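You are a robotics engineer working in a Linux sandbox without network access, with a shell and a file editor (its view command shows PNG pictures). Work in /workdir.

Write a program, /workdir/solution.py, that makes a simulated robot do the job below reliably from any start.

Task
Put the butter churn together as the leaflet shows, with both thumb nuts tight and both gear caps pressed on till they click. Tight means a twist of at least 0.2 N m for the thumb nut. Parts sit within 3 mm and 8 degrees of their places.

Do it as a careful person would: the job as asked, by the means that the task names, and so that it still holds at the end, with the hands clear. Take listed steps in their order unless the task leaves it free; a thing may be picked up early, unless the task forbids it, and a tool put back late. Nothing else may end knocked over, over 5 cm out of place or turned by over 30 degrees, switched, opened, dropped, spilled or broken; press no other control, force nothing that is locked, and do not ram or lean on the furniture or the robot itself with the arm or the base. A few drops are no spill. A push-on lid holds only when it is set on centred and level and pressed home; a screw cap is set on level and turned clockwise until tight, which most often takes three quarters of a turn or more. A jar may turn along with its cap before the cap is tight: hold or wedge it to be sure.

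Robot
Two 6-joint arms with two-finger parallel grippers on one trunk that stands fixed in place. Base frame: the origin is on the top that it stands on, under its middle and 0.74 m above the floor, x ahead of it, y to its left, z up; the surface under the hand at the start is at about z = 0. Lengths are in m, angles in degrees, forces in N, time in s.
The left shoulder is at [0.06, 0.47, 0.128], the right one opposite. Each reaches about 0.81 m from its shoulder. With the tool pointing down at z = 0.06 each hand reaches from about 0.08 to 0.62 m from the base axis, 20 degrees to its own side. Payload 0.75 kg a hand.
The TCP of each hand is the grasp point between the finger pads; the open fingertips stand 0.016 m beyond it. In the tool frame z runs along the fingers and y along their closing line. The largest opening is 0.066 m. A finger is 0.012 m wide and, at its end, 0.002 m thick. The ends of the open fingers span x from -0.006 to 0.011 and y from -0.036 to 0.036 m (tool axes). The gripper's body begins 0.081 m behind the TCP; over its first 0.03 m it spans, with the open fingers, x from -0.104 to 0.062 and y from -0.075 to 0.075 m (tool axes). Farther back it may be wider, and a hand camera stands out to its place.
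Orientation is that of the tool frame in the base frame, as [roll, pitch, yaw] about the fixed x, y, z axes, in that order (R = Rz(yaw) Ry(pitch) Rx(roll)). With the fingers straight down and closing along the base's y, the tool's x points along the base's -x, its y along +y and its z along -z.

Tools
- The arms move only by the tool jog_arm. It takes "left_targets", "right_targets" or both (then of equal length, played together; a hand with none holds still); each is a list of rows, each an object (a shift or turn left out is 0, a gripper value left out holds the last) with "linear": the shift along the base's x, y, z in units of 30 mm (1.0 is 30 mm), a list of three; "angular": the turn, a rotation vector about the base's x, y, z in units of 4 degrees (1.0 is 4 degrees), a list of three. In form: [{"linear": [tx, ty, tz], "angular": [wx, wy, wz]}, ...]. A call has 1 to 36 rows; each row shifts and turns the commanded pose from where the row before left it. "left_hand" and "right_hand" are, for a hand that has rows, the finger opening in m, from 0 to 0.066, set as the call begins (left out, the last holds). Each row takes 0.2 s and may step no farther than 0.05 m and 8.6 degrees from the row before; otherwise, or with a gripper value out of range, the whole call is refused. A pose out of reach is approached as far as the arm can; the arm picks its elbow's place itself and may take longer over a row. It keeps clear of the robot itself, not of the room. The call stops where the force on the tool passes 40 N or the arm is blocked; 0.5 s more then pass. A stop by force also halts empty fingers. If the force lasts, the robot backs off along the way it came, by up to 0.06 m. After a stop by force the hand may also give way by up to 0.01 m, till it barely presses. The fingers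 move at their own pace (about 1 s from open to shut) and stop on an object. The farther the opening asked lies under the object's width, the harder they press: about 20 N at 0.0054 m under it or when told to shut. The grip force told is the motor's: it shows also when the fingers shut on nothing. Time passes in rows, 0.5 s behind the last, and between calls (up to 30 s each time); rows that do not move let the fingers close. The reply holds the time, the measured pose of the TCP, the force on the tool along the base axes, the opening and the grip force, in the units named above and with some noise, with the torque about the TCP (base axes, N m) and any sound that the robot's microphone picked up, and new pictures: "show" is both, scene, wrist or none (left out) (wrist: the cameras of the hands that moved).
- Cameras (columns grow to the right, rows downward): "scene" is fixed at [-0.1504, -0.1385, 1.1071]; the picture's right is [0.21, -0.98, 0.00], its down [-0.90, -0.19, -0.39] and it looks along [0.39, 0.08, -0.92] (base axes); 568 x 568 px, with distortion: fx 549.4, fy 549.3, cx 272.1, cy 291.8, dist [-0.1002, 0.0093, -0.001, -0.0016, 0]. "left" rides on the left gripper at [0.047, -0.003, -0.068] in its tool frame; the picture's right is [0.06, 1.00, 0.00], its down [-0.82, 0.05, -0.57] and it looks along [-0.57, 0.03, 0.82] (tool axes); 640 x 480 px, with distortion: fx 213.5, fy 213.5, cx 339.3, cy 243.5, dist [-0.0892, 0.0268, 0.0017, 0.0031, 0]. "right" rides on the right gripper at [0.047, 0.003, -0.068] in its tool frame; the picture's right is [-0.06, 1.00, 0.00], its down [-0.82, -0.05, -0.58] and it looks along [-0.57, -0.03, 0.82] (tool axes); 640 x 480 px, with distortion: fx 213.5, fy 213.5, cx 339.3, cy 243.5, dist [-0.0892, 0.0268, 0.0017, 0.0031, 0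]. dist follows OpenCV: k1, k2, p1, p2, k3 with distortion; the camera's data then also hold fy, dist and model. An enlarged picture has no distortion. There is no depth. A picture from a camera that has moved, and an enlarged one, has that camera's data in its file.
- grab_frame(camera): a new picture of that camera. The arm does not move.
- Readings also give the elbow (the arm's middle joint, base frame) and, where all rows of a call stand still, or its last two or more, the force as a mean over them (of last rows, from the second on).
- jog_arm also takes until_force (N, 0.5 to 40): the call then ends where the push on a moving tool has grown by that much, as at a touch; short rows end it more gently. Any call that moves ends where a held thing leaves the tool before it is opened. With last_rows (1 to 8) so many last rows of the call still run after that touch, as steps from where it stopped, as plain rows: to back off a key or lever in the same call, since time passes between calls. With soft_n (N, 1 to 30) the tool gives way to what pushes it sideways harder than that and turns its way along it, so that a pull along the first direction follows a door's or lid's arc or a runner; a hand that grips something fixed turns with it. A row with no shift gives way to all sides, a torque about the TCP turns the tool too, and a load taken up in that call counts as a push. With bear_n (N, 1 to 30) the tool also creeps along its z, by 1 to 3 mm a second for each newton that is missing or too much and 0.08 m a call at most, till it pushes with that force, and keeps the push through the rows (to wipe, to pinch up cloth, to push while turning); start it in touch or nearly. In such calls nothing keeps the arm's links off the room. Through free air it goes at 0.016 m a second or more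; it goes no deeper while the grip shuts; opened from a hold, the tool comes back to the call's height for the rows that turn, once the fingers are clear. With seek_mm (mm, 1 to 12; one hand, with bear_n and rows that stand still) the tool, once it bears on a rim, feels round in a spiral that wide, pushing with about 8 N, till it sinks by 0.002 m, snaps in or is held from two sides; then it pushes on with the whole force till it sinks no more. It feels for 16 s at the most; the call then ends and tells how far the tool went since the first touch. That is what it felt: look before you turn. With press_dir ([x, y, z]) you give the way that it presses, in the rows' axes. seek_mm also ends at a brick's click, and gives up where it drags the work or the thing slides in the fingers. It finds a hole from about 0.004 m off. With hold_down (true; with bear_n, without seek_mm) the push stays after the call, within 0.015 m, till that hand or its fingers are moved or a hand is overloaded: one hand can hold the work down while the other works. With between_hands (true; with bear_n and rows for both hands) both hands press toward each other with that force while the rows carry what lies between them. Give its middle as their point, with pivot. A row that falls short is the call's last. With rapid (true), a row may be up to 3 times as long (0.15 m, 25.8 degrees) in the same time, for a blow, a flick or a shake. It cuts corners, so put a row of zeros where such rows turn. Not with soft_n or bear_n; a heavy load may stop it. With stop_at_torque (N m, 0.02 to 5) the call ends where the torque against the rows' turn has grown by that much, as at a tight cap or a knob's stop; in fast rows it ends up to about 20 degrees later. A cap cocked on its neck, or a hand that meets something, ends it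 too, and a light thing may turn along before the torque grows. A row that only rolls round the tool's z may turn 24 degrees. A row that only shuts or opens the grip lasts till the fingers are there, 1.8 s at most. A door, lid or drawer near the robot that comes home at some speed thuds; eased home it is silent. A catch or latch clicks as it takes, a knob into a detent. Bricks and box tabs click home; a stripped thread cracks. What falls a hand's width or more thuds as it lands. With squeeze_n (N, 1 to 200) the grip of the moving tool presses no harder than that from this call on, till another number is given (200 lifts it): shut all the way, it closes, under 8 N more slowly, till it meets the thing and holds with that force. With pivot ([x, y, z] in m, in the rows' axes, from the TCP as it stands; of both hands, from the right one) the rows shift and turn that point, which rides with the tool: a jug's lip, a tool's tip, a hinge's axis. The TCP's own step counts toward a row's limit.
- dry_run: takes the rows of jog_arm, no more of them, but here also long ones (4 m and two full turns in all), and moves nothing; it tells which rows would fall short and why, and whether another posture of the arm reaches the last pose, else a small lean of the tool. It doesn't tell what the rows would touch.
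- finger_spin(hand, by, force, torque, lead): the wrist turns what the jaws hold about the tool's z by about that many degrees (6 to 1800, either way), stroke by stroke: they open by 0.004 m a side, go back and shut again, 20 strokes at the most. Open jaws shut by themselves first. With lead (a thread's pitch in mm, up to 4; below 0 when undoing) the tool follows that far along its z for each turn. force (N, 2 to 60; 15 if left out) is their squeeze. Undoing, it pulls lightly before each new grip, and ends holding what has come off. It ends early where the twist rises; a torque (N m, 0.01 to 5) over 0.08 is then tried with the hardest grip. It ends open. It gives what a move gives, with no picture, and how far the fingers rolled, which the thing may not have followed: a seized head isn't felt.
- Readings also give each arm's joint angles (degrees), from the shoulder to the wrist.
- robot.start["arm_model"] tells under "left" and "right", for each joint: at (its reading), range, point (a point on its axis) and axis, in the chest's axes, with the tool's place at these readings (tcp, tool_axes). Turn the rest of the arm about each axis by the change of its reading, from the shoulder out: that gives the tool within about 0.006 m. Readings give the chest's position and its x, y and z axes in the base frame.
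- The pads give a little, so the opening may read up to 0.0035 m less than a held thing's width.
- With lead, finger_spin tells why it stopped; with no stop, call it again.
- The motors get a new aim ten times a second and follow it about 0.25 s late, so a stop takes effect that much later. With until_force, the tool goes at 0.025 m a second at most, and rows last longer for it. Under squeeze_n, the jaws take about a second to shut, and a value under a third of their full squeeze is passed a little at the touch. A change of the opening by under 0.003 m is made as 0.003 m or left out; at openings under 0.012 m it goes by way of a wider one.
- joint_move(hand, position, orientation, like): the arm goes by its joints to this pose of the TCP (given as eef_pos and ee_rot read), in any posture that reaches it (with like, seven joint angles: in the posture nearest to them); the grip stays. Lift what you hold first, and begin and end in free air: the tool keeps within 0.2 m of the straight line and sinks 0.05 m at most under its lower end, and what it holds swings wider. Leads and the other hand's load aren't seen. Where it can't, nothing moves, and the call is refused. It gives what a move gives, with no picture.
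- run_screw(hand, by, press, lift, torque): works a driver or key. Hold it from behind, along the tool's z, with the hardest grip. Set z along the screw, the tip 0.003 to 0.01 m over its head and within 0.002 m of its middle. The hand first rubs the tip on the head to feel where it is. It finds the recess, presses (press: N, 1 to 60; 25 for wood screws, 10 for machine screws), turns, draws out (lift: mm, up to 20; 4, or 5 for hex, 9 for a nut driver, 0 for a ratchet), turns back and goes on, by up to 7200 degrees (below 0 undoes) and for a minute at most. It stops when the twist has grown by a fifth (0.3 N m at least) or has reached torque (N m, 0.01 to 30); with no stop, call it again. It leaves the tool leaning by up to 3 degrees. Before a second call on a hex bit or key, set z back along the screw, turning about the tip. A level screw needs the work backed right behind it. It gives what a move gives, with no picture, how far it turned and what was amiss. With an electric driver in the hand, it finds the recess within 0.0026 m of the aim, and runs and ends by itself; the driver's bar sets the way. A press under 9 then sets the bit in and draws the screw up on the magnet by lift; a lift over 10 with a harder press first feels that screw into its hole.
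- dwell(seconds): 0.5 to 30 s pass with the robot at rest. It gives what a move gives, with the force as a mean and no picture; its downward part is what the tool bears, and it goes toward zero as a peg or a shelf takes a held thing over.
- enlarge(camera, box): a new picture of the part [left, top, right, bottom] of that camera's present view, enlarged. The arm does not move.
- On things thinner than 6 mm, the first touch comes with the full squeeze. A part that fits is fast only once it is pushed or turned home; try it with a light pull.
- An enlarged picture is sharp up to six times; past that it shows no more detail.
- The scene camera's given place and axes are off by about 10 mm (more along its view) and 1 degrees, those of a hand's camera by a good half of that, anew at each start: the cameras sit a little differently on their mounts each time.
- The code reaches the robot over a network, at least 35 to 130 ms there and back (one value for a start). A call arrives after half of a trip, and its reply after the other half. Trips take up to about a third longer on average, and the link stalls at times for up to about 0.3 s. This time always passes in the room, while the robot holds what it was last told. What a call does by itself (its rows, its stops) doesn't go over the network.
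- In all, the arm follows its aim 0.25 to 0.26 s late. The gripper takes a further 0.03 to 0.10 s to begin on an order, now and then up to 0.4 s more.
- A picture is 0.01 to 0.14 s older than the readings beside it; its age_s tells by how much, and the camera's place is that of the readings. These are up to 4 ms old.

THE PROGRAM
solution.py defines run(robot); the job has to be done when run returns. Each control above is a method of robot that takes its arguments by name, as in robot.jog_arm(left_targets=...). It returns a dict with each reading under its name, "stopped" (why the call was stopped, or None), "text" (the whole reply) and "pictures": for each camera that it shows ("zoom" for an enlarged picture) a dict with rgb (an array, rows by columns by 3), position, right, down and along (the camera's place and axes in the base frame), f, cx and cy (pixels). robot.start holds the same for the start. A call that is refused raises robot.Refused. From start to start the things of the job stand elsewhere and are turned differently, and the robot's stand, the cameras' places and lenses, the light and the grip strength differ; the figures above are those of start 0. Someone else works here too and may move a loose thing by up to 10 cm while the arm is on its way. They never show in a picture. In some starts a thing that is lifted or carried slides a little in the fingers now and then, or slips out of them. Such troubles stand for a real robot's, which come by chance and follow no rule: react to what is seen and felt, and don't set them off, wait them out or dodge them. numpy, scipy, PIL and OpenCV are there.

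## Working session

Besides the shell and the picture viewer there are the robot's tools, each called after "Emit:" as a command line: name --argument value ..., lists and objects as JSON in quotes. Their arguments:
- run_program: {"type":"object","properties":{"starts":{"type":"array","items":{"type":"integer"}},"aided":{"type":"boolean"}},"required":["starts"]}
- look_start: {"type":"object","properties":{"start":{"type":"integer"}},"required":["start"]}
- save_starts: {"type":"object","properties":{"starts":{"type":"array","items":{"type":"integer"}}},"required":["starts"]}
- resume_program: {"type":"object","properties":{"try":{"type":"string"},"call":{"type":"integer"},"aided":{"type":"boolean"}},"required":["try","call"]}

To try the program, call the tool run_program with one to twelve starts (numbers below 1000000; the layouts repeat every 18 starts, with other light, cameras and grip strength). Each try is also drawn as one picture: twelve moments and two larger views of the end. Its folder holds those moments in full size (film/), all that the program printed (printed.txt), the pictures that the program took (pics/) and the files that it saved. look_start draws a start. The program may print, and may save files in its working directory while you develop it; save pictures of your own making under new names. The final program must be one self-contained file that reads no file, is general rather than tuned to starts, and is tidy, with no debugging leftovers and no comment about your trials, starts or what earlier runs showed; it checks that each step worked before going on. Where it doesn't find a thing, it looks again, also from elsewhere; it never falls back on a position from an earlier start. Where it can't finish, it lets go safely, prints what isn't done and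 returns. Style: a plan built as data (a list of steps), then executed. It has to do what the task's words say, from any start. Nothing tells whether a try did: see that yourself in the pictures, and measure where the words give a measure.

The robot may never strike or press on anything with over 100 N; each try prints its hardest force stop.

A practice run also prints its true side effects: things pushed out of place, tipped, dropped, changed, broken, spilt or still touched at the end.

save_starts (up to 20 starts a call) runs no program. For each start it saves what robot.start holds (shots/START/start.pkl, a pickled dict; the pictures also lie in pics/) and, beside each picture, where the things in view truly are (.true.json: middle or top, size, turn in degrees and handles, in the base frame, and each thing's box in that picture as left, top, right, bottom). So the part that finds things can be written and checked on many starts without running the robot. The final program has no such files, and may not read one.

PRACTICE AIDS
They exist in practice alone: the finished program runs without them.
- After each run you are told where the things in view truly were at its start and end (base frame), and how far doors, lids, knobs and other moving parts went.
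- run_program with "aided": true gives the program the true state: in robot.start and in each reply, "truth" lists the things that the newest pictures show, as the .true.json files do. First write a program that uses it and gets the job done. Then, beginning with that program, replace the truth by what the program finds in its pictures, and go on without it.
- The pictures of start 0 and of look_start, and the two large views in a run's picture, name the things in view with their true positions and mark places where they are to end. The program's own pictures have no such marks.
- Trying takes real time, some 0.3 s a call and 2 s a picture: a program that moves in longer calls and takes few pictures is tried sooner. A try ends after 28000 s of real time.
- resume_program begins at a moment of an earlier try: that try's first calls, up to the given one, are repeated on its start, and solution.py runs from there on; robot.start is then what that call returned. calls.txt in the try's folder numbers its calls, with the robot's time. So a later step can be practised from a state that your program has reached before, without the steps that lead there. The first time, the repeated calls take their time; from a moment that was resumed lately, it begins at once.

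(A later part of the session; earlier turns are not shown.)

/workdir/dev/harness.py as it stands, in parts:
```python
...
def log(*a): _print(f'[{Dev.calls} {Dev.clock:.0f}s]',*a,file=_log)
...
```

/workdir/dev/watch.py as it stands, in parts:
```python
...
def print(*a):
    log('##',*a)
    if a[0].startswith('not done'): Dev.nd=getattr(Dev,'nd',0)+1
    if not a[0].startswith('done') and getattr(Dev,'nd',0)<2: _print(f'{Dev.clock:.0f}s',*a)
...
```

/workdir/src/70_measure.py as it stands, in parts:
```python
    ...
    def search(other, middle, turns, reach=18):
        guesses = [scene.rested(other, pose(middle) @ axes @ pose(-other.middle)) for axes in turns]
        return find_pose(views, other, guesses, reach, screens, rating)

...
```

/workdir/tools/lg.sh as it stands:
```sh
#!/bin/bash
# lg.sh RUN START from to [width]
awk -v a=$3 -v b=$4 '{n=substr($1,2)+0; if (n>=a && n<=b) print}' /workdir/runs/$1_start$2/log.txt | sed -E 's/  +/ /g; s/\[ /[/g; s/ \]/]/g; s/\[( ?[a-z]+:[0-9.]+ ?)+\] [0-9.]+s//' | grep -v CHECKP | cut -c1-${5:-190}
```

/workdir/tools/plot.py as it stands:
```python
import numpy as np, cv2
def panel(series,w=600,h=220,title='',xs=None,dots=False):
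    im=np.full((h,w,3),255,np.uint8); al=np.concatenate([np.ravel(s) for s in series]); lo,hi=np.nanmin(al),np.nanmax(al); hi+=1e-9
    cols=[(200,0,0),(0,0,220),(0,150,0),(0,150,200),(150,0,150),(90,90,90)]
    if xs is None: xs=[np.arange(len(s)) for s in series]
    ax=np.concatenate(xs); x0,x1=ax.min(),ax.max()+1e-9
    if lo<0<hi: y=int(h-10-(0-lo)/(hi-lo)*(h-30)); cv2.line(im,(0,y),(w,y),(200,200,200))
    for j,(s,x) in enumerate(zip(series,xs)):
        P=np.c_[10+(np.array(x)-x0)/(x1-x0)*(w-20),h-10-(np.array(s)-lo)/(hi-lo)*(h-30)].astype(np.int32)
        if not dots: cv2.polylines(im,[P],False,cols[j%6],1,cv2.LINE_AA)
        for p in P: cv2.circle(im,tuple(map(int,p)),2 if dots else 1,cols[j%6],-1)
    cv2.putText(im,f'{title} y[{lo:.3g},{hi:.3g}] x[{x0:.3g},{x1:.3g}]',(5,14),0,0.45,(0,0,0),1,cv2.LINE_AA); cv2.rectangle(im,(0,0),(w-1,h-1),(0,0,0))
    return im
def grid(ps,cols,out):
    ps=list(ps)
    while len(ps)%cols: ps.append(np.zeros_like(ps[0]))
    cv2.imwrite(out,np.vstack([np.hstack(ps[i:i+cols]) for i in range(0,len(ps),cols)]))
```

```bash
cd /workdir && cat src/30_parts.py | sed -n 1,179p; sed -n '/^def measure_load/,/^def measure_churn/p' src/70_measure.py
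```

```text
# ---------------------------------------------------------------- the gripper and the things

FINGER_EDGE = [(15.19, 14.67, -14), (9.15, 1.49, 16), (9.15, -0.08, 16), (-0.85, -0.08, 16), (-11.43, 2.89, -14)]
FINGER = [(16, (-0.85, 9.15), (-0.08, 1.49)), (-14, (-11.43, 15.19), (2.89, 14.67)), (-36, (-20, 20), (5, 25)),
          (-50, (-28, 30), (6, 29)), (-78, (-28, 30), (6, 29))]
GRIPPER_BODY = [Hull([*product((-24, 24), (-77, 77), [-76]), *product((-35, 35), (-77, 77), [-100, -114])]),
                Hull(product((24, 64), (-13, 13), (-100, -68))),
                Hull(product((-118, -35), (-24, 24), (-148, -99))),
                Hull(product((-38, 38), (-38, 38), (-225, -112)))]
PAD, FINGERTIP = np.array([3, 0, 13]), np.array([4.15, 0, 16])
ARM_LINK = Hull(product((-20, 320), (-35, 35), (-35, 35)))


def finger_points(points, opening):
    return [(np.array(points) + Y * opening / 2) * [1, side, 1] for side in (1, -1)]


@lru_cache(maxsize=None)
def fingers(opening):
    levels = [list(product(xs, ys, [z])) for z, xs, ys in FINGER]
    return [Hull(points) for part in (levels[:3], levels[2:]) for points in finger_points(sum(part, []), opening)]


def finger_edges(opening):
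    left, right = finger_points(FINGER_EDGE, opening)
    return Shape(1.0).wire(left).wire(right)


BOARD_HEIGHT = 12.0
BOARD_SIZES = {"dasher board": (260, 240), "lid board": (260, 280)}
BOARDS = {name: Shape(5).prism([rectangle(*size)], 0, BOARD_HEIGHT, 2) for name, size in BOARD_SIZES.items()}
HOLDER, HOLDER_FLOOR = (-85, 75), 16.0
HOLDER_SHAPE = Shape(3).turned([(16, BOARD_HEIGHT), (16, 36)], [(5, HOLDER_FLOOR), (5, 36)], at=HOLDER)

PLATE_SIZE, PLATE_TOP, BEARING_TOP, JAR_TOP, STUD_TOP, POST_SPAN = (200, 140), 17.5, 46.0, 119.2, 144.5, 78.0
LID_LEVEL, LID_THICKNESS, KNOB, AXLE, BOSS_TOP = 121.5, 6.5, (0, -43), (0, 55), 15.3


def stand_shape():
    bearing = Shape(1.5).turned([(12, 24, 0, 0.3), (12, BEARING_TOP, 0.3)], [(4.9, 24), (4.9, BEARING_TOP)])
    stud = [(2.8, JAR_TOP), (2.8, STUD_TOP, 0.8)]
    post = Shape(2).turned([(9, PLATE_TOP), (9, 22.5), (5.4, 22.5), (5.4, JAR_TOP), *stud])
    jar = Shape(5).turned([(59.8, PLATE_TOP), (59.8, JAR_TOP)], [(56, 24), (56, JAR_TOP)], solid=False)
    plate = Shape(5).prism([rectangle(*PLATE_SIZE)], 0, PLATE_TOP, 2.5)
    return (plate.joined(bearing, weight=2).joined(jar, weight=0.4)
            .joined(post, shift(POST_SPAN)).joined(post, shift(-POST_SPAN)))


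def shaft_shape():
    return (Shape(1.5).turned([(4, 0, 1.5), (4, 20), (10.5, 20), (10.5, 24)])
            .prism([rectangle(7.9, 7.9)], 24, 85)
            .turned([(4, 85), (4, 108.6, 0.5)])
            .prism([rectangle(5.3, 5.3)], 108.6, 122)
            .turned([(2.2, 122), (2.2, 130, 1.5)]))


def paddle_shape():
    shape = Shape(2.5).prism([polar(12.1, np.arange(24) * 15), rectangle(8.7, 8.7)[::-1]], 0, 22)
    for quarter in range(4):
        shape = shape.joined(Shape(2.5).prism([rectangle(38, 7) + [27, 0]], 0, 22, 1), turn(Z, 90 * quarter))
    return shape


def spacer_shape():
    return Shape(1.5).turned([(11.4, 0, 0, 0), (12, 0.6), (12, 13.4), (11.4, 14, 0, 0.3)],
                             [(6.2, 0), (6.2, 13), (7.2, 14)])


def lid_shape():
    top = LID_THICKNESS
    shape = Shape(3).turned([(63.25, 0), (63.25, top, 0.7)], [(8.5, 0), (8.5, top - 0.8), (9.3, top)])
    for x in (77.5, -77.5):
        ear = Shape(2).turned([(13.25, 0), (13.25, top, 0.5)], [(3.7, 0), (3.7, top - 1), (4.7, top)], at=(x, 0))
        shape = shape.joined(ear.prism([rectangle(14, 22.75) + [x - np.sign(x) * 14, 0]], 0, top - 0.3))
    knob = Shape(2).turned([(10, top), (10, top + 8, 0, 0), (11, top + 8, 0, 0), (11, 29.5, 3)], at=KNOB)
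    axle = Shape(1).turned([(8, top), (8, BOSS_TOP), (4.9, BOSS_TOP), (4.9, 28, 1), (2.2, 28), (2.2, 36, 1)], at=AXLE)
    return shape.joined(knob).joined(axle)


def nut_shape():
    body, face = (polar(np.tile([radius, radius - 0.85], 24), np.arange(48) * 7.5) for radius in (13.6, 13.05))
    return (Shape(1.5).prism([body], 4.2, 13.35, upright=False, weight=0.7, gap=rectangle(10, 10))
            .prism([face], 13.35, 14, upright=False, foot=0, gap=rectangle(10, 10))
            .turned([(8.5, 0, 0.5), (8.5, 4.2, 0, 0), (7.5, 4.2, 0, 0), (7.5, 14, 0, 0)],
                    [(3.45, 0), (3.45, 13), (4.45, 14)]))


def bushing_shape():
    return Shape(1.5).turned([(8, 0, 0.5), (8, 8.5, 0, 0), (12.5, 8.5), (12.5, 15.5), (12, 16, 0, 0.3)],
                             [(4.3, 0), (4.3, 15.3), (5, 16)])


def wheel_shape():
    teeth = toothed(32, [(37.2, 1.97), (40, 1.66), (42.35, 0.65)])
    disc = Shape(2.5).prism([teeth, polar(5.3, -np.arange(24) * 15)], 0, 12, upright=False)
    handle = Shape(2).turned([(5.5, 12), (5.5, 17, 0, 0), (8.5, 20, 2), (9.1, 46, 4)], at=(27.5, 0))
    return handle.joined(disc, turn(Z, 360 / 64))


def gear_shape():
    teeth = toothed(12, [(12.2, 1.93), (15.08, 1.54), (17.27, 0.62)])
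    return Shape(1.5).prism([teeth, rectangle(5.94, 5.94)[::-1]], 0, 12, upright=False)


def gear_hole_shape():
    shape = Shape(0.5).prism([rectangle(24, 24), rectangle(5.94, 5.94)[::-1]], 0, 12, upright=False)
    shape.edges = shape.edges[np.linalg.norm(shape.edges[:, :2], axis=1) < 6]
    return shape


def cap_shape():
    groove = [(8.5, 8.15, 0, 0.6), (8.25, 8.55, 0, 0), (8.5, 8.95, 0, 0.6)]
    bore = [(3.5, 0, 0, 0.5), (2.3, 1), (2.3, 9, 0, 0), (0, 9, 0, 0), (0, 13.9, 0, 0)]
    return Shape(1.0).turned([(8.5, 0, 0.5), *groove, (8.5, 10.85), (5, 13.9)], bore)


@dataclass(eq=False)
class Kind:
    """A kind of part, with its origin under its middle.

    It fits the same after a turn by `period` degrees (0: any turn), its finest pattern repeats after
    `ripple` degrees, and it may be found tipped by up to `tumble` degrees (90: both faces are alike).
    It is pinched at `grip`, where it is `width` wide, from one of the `azimuths`.
    """

    name: str
    shape: Shape
    hue: str = "wood"
    period: float = 0
    ripple: float = 0
    tumble: float = 180
    grip: tuple = (0, 0, 7)
    width: float = 0
    azimuths: tuple = tuple(range(0, 360, 15))

    def __post_init__(self):
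        self.balls = self.shape.balls()
        rims = self.shape.edges[self.shape.edges[:, 6:12].any(1)]
        points, roundings = rims[:, :3], rims[:, 12:13]
        self.height = np.max(points[:, 2:] + roundings)
        self.radius = np.linalg.norm(points[:, :2], axis=1).max()
        self.middle = self.height / 2 * Z
        self.size = np.hypot(self.radius, self.height / 2)
        directions = unit(list(product((-2, -1, 0, 1, 2), (-2, -1, 0, 1, 2), (-2, 0, 2))))
        farthest = np.argmax(points @ directions.T + roundings, 0)
        self.hull = Hull(points[farthest] + roundings[farthest] * directions)

    def turned(self, axes):
        """The part after that turn about its middle."""
        return pose(self.middle) @ axes @ pose(-self.middle)

    def alike(self, place, reference):
        """Of the places that look the same as that one, the nearest to the reference."""
        if self.tumble == 90 and place[:3, 2] @ reference[:3, 2] < 0:
            place = place @ self.turned(turn(X, 180))
        spin, step = heading(inverse(place) @ reference), self.period or self.ripple
        return place @ turn(Z, step * round(spin / step) if step else spin)


STAND = Kind("stand", stand_shape(), period=180, ripple=180)
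JAR_BALLS = [(*polar(58.3, angle), z, 2) for angle in range(0, 360, 8) for z in (45, 70, 95)]
STAND.balls = np.vstack([STAND.balls, JAR_BALLS])
SHAFT = Kind("shaft", shaft_shape(), period=90, ripple=90, grip=(0, 0, 102), width=8)
PADDLE = Kind("paddle", paddle_shape(), period=90, ripple=90, tumble=90, grip=(0, 0, 17), width=24.2,
              azimuths=(45, 135, 225, 315))
SPACER = Kind("spacer", spacer_shape(), "blue", tumble=90, width=24)
LID = Kind("lid", lid_shape(), "red", period=360, ripple=360, tumble=20, grip=(*KNOB, 18), width=22,
           azimuths=(240, 255, 270, 285, 300))
NUT = Kind("thumb nut", nut_shape(), "brass", ripple=15, grip=(0, 0, 6), width=26.5)
BUSHING = Kind("bushing", bushing_shape(), "white", grip=(0, 0, 13), width=25)
WHEEL = Kind("crank wheel", wheel_shape(), "white", period=360, ripple=11.25, tumble=20, grip=(27.5, 0, 30), width=18,
             azimuths=tuple(range(-90, 105, 15)))
GEAR = Kind("small gear", gear_shape(), "brass", period=90, ripple=30, tumble=90, grip=(0, 0, 6.5), width=33.5,
            azimuths=tuple(range(15, 360, 30)))
CAP = Kind("gear cap", cap_shape(), "green", grip=(0, 0, 6.5), width=17)
GEAR_HOLE = gear_hole_shape()
LOOKALIKES = (NUT, GEAR, BUSHING)
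def measure_load(arm):
    """Finds how the part sits in the fingers; False if it cannot be made out."""
    thing, kind = arm.load, arm.load.kind
    if arm.opening < min(kind.width, kind.height) - 5:
        arm.unload()
        raise Lost(f"the {kind.name} is not in the fingers")
    view = arm.picture(apply(arm.tool @ thing.grip, kind.middle), 1.3 * kind.size + 4)
    view.screens = [screen for screen in view.screens if screen[0] is not kind.shape]
    found = best_fit([view], kind.shape, spun(kind, view.tool @ thing.grip), firmness(2, 2, 4, 5), 6)
    if found.score < 0.5:
        pivots = [pose(PAD) @ turn(Y, tip) @ pose(-PAD) for tip in (-32, -20, -10, 10, 20, 32)]
        found = max(found, best_fit([view], kind.shape, [view.tool @ pivot @ thing.grip for pivot in pivots],
                                    firmness(4, 4, 6, 6), 10), key=merit)
    if kind is GEAR:
        found = keyed([view], found)
    if found.score > 0.36:
        thing.grip = inverse(view.tool) @ kind.alike(found.place, view.tool @ thing.grip)
    thing.place = view.tool @ thing.grip
    return found.score > 0.36


def churn_shape(scene):
    """All that is put together so far, in the stand's frame."""
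    stand, *parts = scene.fitted()
    shape = STAND.shape
    for part in parts:
        within = inverse(stand.place) @ part.place
        shape = shape.joined(part.kind.shape, pose(within[:3, 3]) @ turn(Z, heading(within)))
    return shape


def churn_top(scene):
    return max(apply(part.place, part.kind.height * Z)[2] for part in scene.fitted())


def measure_churn(scene, views, spin, reach, screens=()):
```

```bash
cd /workdir && cat > /tmp/piv.py <<'EOF'
import re,glob,numpy as np,collections
rows=collections.defaultdict(list)
for f in sorted(glob.glob('/workdir/runs/0[23][0-9]_start*/log.txt')):
    if int(f.split('/')[-2][:3])<26: continue
    cur=None
    for l in open(f):
        m=re.search(r'WAY (.+?) \[.*?\] (left|right) cost ([\d.]+) .*pick az (\S+) slant (\d+) slack (\S+) \| end az (\S+) slant (\d+) slack (\S+)',l)
        if m:
            cur=dict(kind=m[1],cost=float(m[3]),slant=int(m[8]),slack=int(m[9]),rot=np.zeros(3),n=0,f=f); continue
        m=re.search(r'load (.+?) s=(\S+) n=\d+ d= \[(.*?)\]',l)
        if m and cur and m[1]==cur['kind']:
            cur['rot']+=np.array(m[3].split(),float)[3:]; cur['n']+=1
            if cur['n']==3: rows[(cur['kind'],cur['slant']//10*10)].append((np.linalg.norm(cur['rot'][:2]),cur['slack'],cur['cost']))
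for k in sorted(rows):
    a=np.array(rows[k]); print(k,len(a),'piv med %.1f 90%% %.1f max %.1f'%(np.median(a[:,0]),np.percentile(a[:,0],90),a[:,0].max()),'slack min %d med %d'%(a[:,1].min(),np.median(a[:,1])),'cost med %.0f max %.0f'%(np.median(a[:,2]),a[:,2].max()))
EOF
python3 /tmp/piv.py; grep -c 'tipped in\|askew' runs/0[23]*_start*/printed.txt | grep -v ':0' | tail -30; cat dev/watch.py | head -80
```

```text
('bushing', 0) 11 piv med 0.3 90% 0.6 max 0.7 slack min 15 med 28 cost med 7 max 11
('bushing', 10) 23 piv med 0.5 90% 1.0 max 1.2 slack min 13 med 19 cost med 10 max 11
('bushing', 20) 18 piv med 0.6 90% 0.9 max 1.0 slack min 13 med 16 cost med 12 max 14
('bushing', 30) 1 piv med 0.4 90% 0.4 max 0.4 slack min 18 med 18 cost med 20 max 20
('bushing', 50) 1 piv med 1.1 90% 1.1 max 1.1 slack min 32 med 32 cost med 30 max 30
('crank wheel', 0) 12 piv med 0.6 90% 0.8 max 1.1 slack min 12 med 24 cost med 7 max 10
('crank wheel', 10) 37 piv med 0.9 90% 3.2 max 22.5 slack min 11 med 15 cost med 11 max 13
('crank wheel', 20) 5 piv med 1.7 90% 4.6 max 6.2 slack min 11 med 15 cost med 14 max 16
('gear cap', 0) 10 piv med 0.4 90% 0.6 max 0.6 slack min 14 med 21 cost med 9 max 26
('gear cap', 10) 30 piv med 0.3 90% 0.7 max 1.0 slack min 9 med 14 cost med 11 max 14
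('gear cap', 20) 37 piv med 0.4 90% 0.9 max 12.7 slack min 8 med 14 cost med 13 max 24
('gear cap', 30) 22 piv med 0.6 90% 1.4 max 4.4 slack min 14 med 21 cost med 18 max 23
('gear cap', 40) 4 piv med 0.3 90% 2.6 max 3.6 slack min 11 med 18 cost med 26 max 27
('gear cap', 50) 6 piv med 1.8 90% 2.8 max 2.9 slack min 23 med 26 cost med 31 max 36
('lid', 0) 61 piv med 0.6 90% 2.2 max 16.3 slack min 11 med 18 cost med 8 max 14
('lid', 10) 1 piv med 0.6 90% 0.6 max 0.6 slack min 19 med 19 cost med 13 max 13
('lid', 30) 1 piv med 1.6 90% 1.6 max 1.6 slack min 21 med 21 cost med 16 max 16
('paddle', 0) 10 piv med 0.7 90% 1.6 max 1.7 slack min 24 med 30 cost med 8 max 31
('paddle', 10) 58 piv med 0.9 90% 2.7 max 5.5 slack min 16 med 21 cost med 11 max 14
('paddle', 20) 70 piv med 6.4 90% 12.6 max 16.6 slack min 14 med 16 cost med 16 max 21
('paddle', 30) 1 piv med 3.7 90% 3.7 max 3.7 slack min 20 med 20 cost med 17 max 17
('shaft', 10) 21 piv med 1.4 90% 3.0 max 3.6 slack min 14 med 19 cost med 8 max 9
('shaft', 20) 26 piv med 0.8 90% 2.2 max 3.0 slack min 13 med 16 cost med 10 max 11
('shaft', 40) 11 piv med 0.9 90% 1.7 max 2.0 slack min 12 med 13 cost med 22 max 25
('small gear', 0) 20 piv med 0.2 90% 0.4 max 0.6 slack min 13 med 20 cost med 8 max 11
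('small gear', 10) 30 piv med 0.3 90% 0.7 max 1.2 slack min 13 med 17 cost med 10 max 13
('small gear', 20) 3 piv med 0.6 90% 0.9 max 1.0 slack min 20 med 21 cost med 19 max 19
('spacer', 0) 5 piv med 0.3 90% 0.7 max 0.9 slack min 30 med 30 cost med 10 max 10
('spacer', 10) 30 piv med 0.3 90% 0.7 max 0.9 slack min 17 med 22 cost med 12 max 13
('spacer', 20) 15 piv med 0.4 90% 0.7 max 1.0 slack min 17 med 20 cost med 14 max 15
('spacer', 30) 2 piv med 0.5 90% 0.7 max 0.7 slack min 34 med 34 cost med 22 max 22
('spacer', 40) 4 piv med 1.4 90% 2.2 max 2.5 slack min 23 med 25 cost med 32 max 32
('spacer', 50) 1 piv med 0.1 90% 0.1 max 0.1 slack min 32 med 32 cost med 34 max 34
('thumb nut', 0) 35 piv med 0.4 90% 0.7 max 1.0 slack min 18 med 25 cost med 8 max 13
('thumb nut', 10) 18 piv med 0.6 90% 0.9 max 1.0 slack min 11 med 18 cost med 12 max 16
('thumb nut', 20) 44 piv med 0.7 90% 1.7 max 2.6 slack min 7 med 16 cost med 14 max 19
('thumb nut', 30) 4 piv med 0.4 90% 0.5 max 0.5 slack min 15 med 27 cost med 17 max 23
('thumb nut', 50) 5 piv med 0.7 90% 1.9 max 2.2 slack min 32 med 32 cost med 24 max 31
runs/025_start1/printed.txt:1
runs/025_start15/printed.txt:1
runs/026_start1/printed.txt:2
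runs/026_start15/printed.txt:1
runs/032_start19/printed.txt:1
runs/032_start28/printed.txt:1
runs/032_start42/printed.txt:1
runs/035_start55/printed.txt:14
runs/035_start56/printed.txt:10
def _wrap(name,after,before=None):
    f=globals()[name]
    def g(*a,**k):
        if before: before(*a,**k)
        t=time.process_time(); r=f(*a,**k); after(r,time.process_time()-t,*a,**k); return r
    globals()[name]=g
def _nm(shape): return next((k.name for k in KINDS.values() if k.shape is shape),'churn')
Dev.fits=[]
def _bf(r,t,views,shape,guesses,prior,reach,screens=(),reaches=None):
    who=sys._getframe(2).f_code.co_name
    if who!='find_pose': Dev.fits.append((r,views,shape,screens,guesses[0]))
    if who in ('measure_churn','measure_fitted','pinch_nut','find_stand'):
        who=who.replace('measure_','')
        log(f'  fit {who} {_nm(shape)} s={r.score:.2f} n={r.count:.0f} d=',(difference(guesses[0],r.place)*DEG).round(1),'at',r.place[:3,3].round(1),f'yaw {heading(r.place):.0f} tilt {angle_between(r.place[:3,2],Z):.1f}')
        for v in views[:3]: snap(f'{who} {_nm(shape)}',v,[(shape,r.place)],screens)
_wrap('best_fit',_bf)
_wrap('find_pose',lambda r,t,views,kind,guesses,reach,screens,rating: Dev.fits.append((r,views,kind.shape,screens,guesses[0])))
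_wrap('square_up',lambda r,t,scene,arm: log('  SQUARE load yaw %.1f'%wrapped(heading(arm.tool@arm.load.grip)-heading(scene.things[0].place),90),'F',arm.force),lambda scene,arm: log('  square? shaft %.1f load %.1f'%tuple(wrapped(heading(p)-heading(scene.things[0].place),90) for p in (scene.fitted(SHAFT)[0].place,arm.tool@arm.load.grip))))
def truth_of(kind,point):
    c=[t for t in Dev.truth or [] if NAMES.get(t['name']) is kind]
    if not c: return ''
    t=min(c,key=lambda t:np.linalg.norm(1e3*np.array(t['centre'])-point)); return f"TRUE {(1e3*np.array(t['centre'])).round()} foot {1e3*t['foot_top_z'][0]:.0f} yaw {t['yaw']:.0f} tilt {t['tilt']}"
def _guard(name,report):
    f=globals()[name]
    def g(*a,**k):
        Dev.fits=[]; t=time.process_time()
        try: return f(*a,**k)
        finally:
            if Dev.fits: report(time.process_time()-t,*a,**k)
    globals()[name]=g
def _best(kind,tag,t,more=''):
    own=[f for f in Dev.fits if f[2] is kind.shape]; r,views,shape,screens,_=max(own,key=lambda f:merit(f[0])); mid=apply(r.place,kind.middle)
    rest=' '.join(f'{_nm(f[2])[-4:]}:{f[0].score:.2f}' for f in Dev.fits)
    log(f'  {tag} {kind.name} s={r.score:.2f} n={r.count:.0f} d=',(difference(own[0][4],r.place)*DEG).round(1),'mid',mid.round(1),f'yaw {heading(r.place):.0f} tilt {angle_between(r.place[:3,2],Z):.0f}',more,truth_of(kind,mid),f'[{rest}] {t:.1f}s')
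    for v in views: snap(f'{tag} {kind.name}',v,[(shape,r.place)],screens)
_guard('measure_loose',lambda t,scene,arm,thing,base:_best(thing.kind,'loose',t))
_guard('measure_load',lambda t,arm:arm.load and _best(arm.load.kind,'load',t,f'open {arm.opening:.1f} grip {Dev.last[arm.name+"_grip_force"]}'))
def state(arm,goal): return 'off',(arm.tool[:3,3]-goal[:3,3]).round(1),'F',arm.force,'rot',(np.degrees(rotation_vector(arm.tool[:3,:3]@goal[:3,:3].T))).round(1),'open %.1f'%arm.opening
def way_text(w,thing):
    if w.arm is None: return 'none'
    t=thing.place@inverse(w.grip); e=w.end@inverse(w.grip)
    return f'{"" if w.direct else "FERRY "}{w.arm.name} cost {w.cost:.1f} jaws {w.jaws:.0f} pick az {heading(t@turn(Y,180)):.0f} slant {slant(t):.0f} slack {w.arm.slack(t):.0f} | end az {heading(e@turn(Y,180)):.0f} slant {slant(e):.0f} slack {w.arm.slack(e):.0f} at {w.end[:3,3].round()}'
def _meth(cls,name,after):
    f=getattr(cls,name)
    def g(s,*a,**k):
        n=Dev.calls; t=time.process_time(); r=f(s,*a,**k); Dev.dt=time.process_time()-t; after(s,r,Dev.calls-n,*a,**k); return r
    setattr(cls,name,g)
_meth(Planner,'plan',lambda s,r,n,seat: log('  WAY',s.kind.name,s.thing.middle.round(),way_text(r,s.thing),'%.1fs'%Dev.dt))
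_meth(Descent,'approach',lambda s,r,n,h,w: log(f'  approach {h:.1f} in {n}:',*state(s.arm,s.goal)))
_meth(Descent,'sink',lambda s,r,n,h,*a,**k: log(f'  sink {h:.1f} {r} in {n}:',*state(s.arm,s.goal),'behind %.1f'%s.behind))
_meth(Descent,'wiggle',lambda s,r,n,p,d: log(f'  WIGGLE {d}:',*state(s.arm,s.goal),'behind %.1f'%s.behind))
_meth(Descent,'step',lambda s,r,n,d,*a: getattr(Dev,'verbose',0) and log(f'     {d:.1f}',*state(s.arm,s.goal),'behind %.1f'%s.behind))
_meth(Arm,'settle',lambda s,r,n,goal,w: log(f'  settle in {n}:',*state(s,goal)))
_meth(Arm,'roll',lambda s,r,n,deg,*a,**k: deg>0 and log(f'  stroke {deg:.0f} asked {k.get("stop_at_torque")} stopped {r} spin {s.spin:.0f} F',s.force,'T',Dev.last[s.name+'_wrist_torque'],'open %.1f'%s.opening,Dev.last[s.name+"_grip_force"],truth_of(NUT,s.tool[:3,3])))
_meth(Arm,'hold',lambda s,r,n,rows,**k: 'bear_n' in k and log('  bear',k['bear_n'],s.tool[:3,3].round(1),'F',s.force))
_wrap('inspect',lambda r,t,scene,arm,seat,thing: log(f'  INSPECT {thing.kind.name} height {r[0]:.1f} miss',(r[1][:3,3]-seat.place(scene)[:3,3]).round(1),truth_of(thing.kind,thing.middle),truth_of(STAND,thing.middle)))
_wrap('locate_camera',lambda r,t,arm: log('  fingers',arm.name,round(arm.mount_score,2)))
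_wrap('calibrate',lambda r,t,arms,views: log('  calib %.2f'%r[1],[a.offsets.round(1) for a in arms],'%.0fs'%t))
def _st(r,t,scene,views,wanted):
    log('  things',' | '.join(f'{th.kind.name[-5:]} {th.middle.round()}' for th in scene.things),'%.0fs'%t)
    if START>=0:
        q=r[0][0].cues; c=r[0][0]; im=np.dstack([q['blue']+q['white'],q['green']+q['white']+q['brass']*.7,q['red']+q['white']+q['brass']])+q['wood'][...,None]*.5; im=np.clip(im*255,0,255).astype(np.uint8)
        for th in scene.things: cv2.circle(im,tuple(int(x) for x in ((th.middle[:2]-c.low)/c.pitch)[::-1]),int(th.kind.radius/2)+4,(0,255,255),1)
        cv2.imwrite(f'chart{scene.surveys}.png',im[::-1,::-1])
def _st0(scene,views,wanted):
    if START>=0: Packer(open(f'survey{scene.surveys}.pkl','wb')).dump((scene,[(copy_view(v)) for v in views],wanted))
def copy_view(v): return v
_wrap('study',_st,_st0)
def _action(i,step):
    f=step.action
    def g(scene,seat):
        log(f'STEP {i} {step.words}'); f(scene,seat)
        if START>=0: checkpoint(scene,str(i))
    step.action=g
for _i,_s in enumerate(PLAN): _action(_i,_s)
def print(*a):
    log('##',*a)
    if a[0].startswith('not done'): Dev.nd=getattr(Dev,'nd',0)+1
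    if not a[0].startswith('done') and getattr(Dev,'nd',0)<2: _print(f'{Dev.clock:.0f}s',*a)
NAMES['churn stand']=STAND
```

```bash
cd /workdir && python3 tools/plans.py 0 1 2 3 4 5 6 7 8 9 10 11 12 13 14 15 16 17 > /tmp/plans_old.txt 2>&1 &
cd /workdir && cp -r src /tmp/src_before_stalls && tools/lg.sh 035 51 0 9999 200 | grep -n -B12 -A3 'did not get where\|no place to look' | cut -c1-210; wait; grep -c . /tmp/plans_old.txt; cat tools/lib.py | head -20
```

```text
309-[1215 1563s] WAY crank wheel [209. -501. 24.] right cost 10.2 jaws 34 pick az 176 slant 5 slack 17 | end az -145 slant 0 slack 16 at [323. -54. 137.] 0.8s
310-[1221 1580s] loose crank wheel s=0.75 n=497 d= [0.4 1.6 -3.4 4.7 0.1 5.4] mid [208. -501.2 23.2] yaw -119 tilt 1 TRUE [209. -498. 23.] foot 0 yaw -119 tilt 0 
311-[1252 1580s] WAY crank wheel [208. -501. 23.] right cost 13.2 jaws 34 pick az -179 slant 10 slack 15 | end az -145 slant 10 slack 12 at [323. -54. 137.] 0.9s
312-[1257 1591s] approach 23.9 in 4: off [0.5 0.4 23.4] F [0.5 0.4 1.2] rot [0.2 -0. 0.] open 33.8
313-[1261 1594s] sink -0.2 True in 4: off [0.5 0.1 -0.3] F [1.1 -0.4 0.8] rot [-0.1 -0.1 0.1] open 33.8 behind 0.1
314-[1264 1596s] load crank wheel s=0.83 n=190 d= [-0.3 -0.2 -0.4 -0.2 -0.5 -0.] mid [208.5 -501.2 22.9] yaw -119 tilt 1 open 16.4 grip 19.8 TRUE [209. -498. 23.] foot 0 yaw -119 tilt 0 
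315-[1268 1612s] load crank wheel s=0.81 n=206 d= [-4.3 10.4 5.1 21.7 8.2 2.1] mid [331.9 -56. 209.2] yaw -83 tilt 23 open 17.0 grip 19.8 TRUE [335. -54. 209.] foot 167 yaw -82 tilt 23 
316-[1272 1616s] fit churn churn s=0.53 n=321 d= [0.8 1.3 -0.6 0. -0. 0.1] at [269.1 -59.1 -0.8] yaw -85 tilt 0.0
317-[1272 1616s] fit fitted lid s=0.61 n=204 d= [-0.1 -0. -0.4 -0.1 0.2 -0.1] at [269.8 -59.1 120.3] yaw -85 tilt 0.2
318-[1273 1621s] >> jog_arm None right hand out of reach, approached as far as the arm can: row 6 (row 6: joint 5 at its end (1 is at the shoulder); short by 0.014 m and 6.0 degrees)
319-[1274 1621s] >> jog_arm None right hand out of reach, approached as far as the arm can: row 1 (row 1: joint 5 at its end (1 is at the shoulder); short by 0.025 m and 5.0 degrees)
320-[1275 1622s] >> jog_arm None right hand out of reach, approached as far as the arm can: row 1 (row 1: joint 5 at its end (1 is at the shoulder); short by 0.025 m and 5.0 degrees)
321:[1275 1622s] ## setback (set the crank wheel onto the lid's axle): the right arm did not get where it was going
322-[1276 1623s] >> jog_arm None right hand out of reach, approached as far as the arm can: row 1 (row 1: joint 5 at its end (1 is at the shoulder); short by 0.005 m and 0.0 degrees)
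323-[1279 1635s] load crank wheel s=0.83 n=204 d= [-0.2 -0.3 0.2 -0.4 0.2 0.1] mid [208.9 -503.5 69.1] yaw -118 tilt 2 open 17.0 grip 20.4 TRUE [209. -500. 70.] foot 45 yaw -119 tilt 2 
324-[1285 1640s] approach 24.0 in 6: off [0.2 0.3 24.] F [3.1 -1.1 1.7] rot [-0.1 -0. 0.1] open 16.7
--
338-[1406 1702s] approach 26.8 in 10: off [-0.3 0. 30.1] F [-1.9 -1.9 -2.5] rot [0. 0. -0.1] open 16.4
339-[1411 1706s] sink 18.8 True in 5: off [-0.2 0.6 18.2] F [3. 4.5 1.1] rot [-0.2 0.3 0.1] open 16.4 behind 0.0
340-[1421 1714s] sink -1.5 True in 10: off [-0.1 -1.6 -1.2] F [-0.6 -1.4 3.6] rot [0.2 -0.1 -0.] open 16.4 behind 8.1
341-[1423 1715s] load crank wheel s=0.78 n=172 d= [-2.1 -0.4 0.6 -1.4 3.6 1.7] mid [324.3 -55.4 158.8] yaw -83 tilt 4 open 16.4 grip 19.4 TRUE [328. -53. 158.] foot 132 yaw -84 tilt 4 
342-[1430 1722s] fit churn churn s=0.55 n=947 d= [0.1 -0.1 0.3 0. 0. 0.1] at [268.7 -58.8 -0.6] yaw -85 tilt 0.0
343-[1430 1722s] fit fitted crank wheel s=0.75 n=392 d= [-0.4 -0.2 -0.5 0.5 0.2 -0.5] at [324. -54.1 135.3] yaw -84 tilt 0.5
344-[1430 1722s] INSPECT crank wheel height -0.5 miss [-0.2 0.4 -0.5] TRUE [327. -52. 158.] foot 135 yaw -84 tilt 0 TRUE [272. -57. 72.] foot 0 yaw -85 tilt 0
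345-[1430 1722s] ## done: set the crank wheel onto the lid's axle
346-[1430 1722s] STEP 12 set a gear cap onto the shaft
347-[1430 1722s] WAY gear cap [378. 80. 8.] left cost 17.8 jaws 26 pick az -91 slant 25 slack 19 | end az -70 slant 20 slack 15 at [269. -59. 149.] 2.6s
348-[1436 1743s] loose gear cap s=0.61 n=222 d= [0.5 6. 9. 90.9 4.2 -5.] mid [377.9 79.1 9.7] yaw 2 tilt 87 TRUE [381. 78. 8.] foot -4 yaw 178 tilt 87 
349-[1436 1743s] WAY gear cap [378. 79. 10.] FERRY right cost 79.6 jaws 26 pick az -96 slant 32 slack 5 | end az 105 slant 32 slack 9 at [121. -80. 4.] 19.8s
350:[1438 1783s] ## setback (set a gear cap onto the shaft): there is no place to look from
351-[1440 1786s] STEP 12 set a gear cap onto the shaft
352-[1440 1786s] WAY gear cap [385. 239. 21.] left cost 12.0 jaws 33 pick az -165 slant 14 slack 32 | end az -70 slant 20 slack 15 at [269. -59. 149.] 1.6s
353-[1446 1802s] loose gear cap s=0.67 n=255 d= [-1.6 0.2 0.4 2.1 7.5 0.] mid [384. 239.2 19.8] yaw 0 tilt 0 TRUE [388. 239. 19.] foot 12 yaw 63 tilt 0 
239
import glob, pickle, sys, json, os
sys.path.insert(0,'/workdir/tools')
from plot import *
for f in sorted(glob.glob('/workdir/src/*.py')): exec(compile(open(f).read(),f,'exec'))
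np.set_printoptions(precision=2,suppress=True,linewidth=200)
def draw(view,items,screens=(),im=None,k=1):
    if im is None: im=cv2.resize(view.image.rgb[...,::-1].copy(),None,fx=k,fy=k,interpolation=cv2.INTER_CUBIC)
    for j,(shape,place) in enumerate(items):
        t=Trace(view,shape,place,screens,limit=3000)
        for p,w,c in zip(t.pixels,t.weight,t.contour):
            cv2.circle(im,tuple(((p+0.5)*k*16-8).astype(int).tolist()),14,[(0,255,0),(255,0,255),(255,255,0)][j%3] if c else (0,255,255),-1,cv2.LINE_AA,4)
    return im
def label(im,s): cv2.putText(im,s,(3,14),0,0.5,(0,0,0),3); cv2.putText(im,s,(3,14),0,0.5,(255,255,255),1); return im
def crop(im,c,w,h,out=None):
    u,v=int(c[0]-w/2),int(c[1]-h/2); M=np.float32([[1,0,-u],[0,1,-v]]); im=cv2.warpAffine(im,M,(int(w),int(h)))
    return im if out is None else cv2.resize(im,out,interpolation=cv2.INTER_AREA if out[0]<w else cv2.INTER_CUBIC)
```

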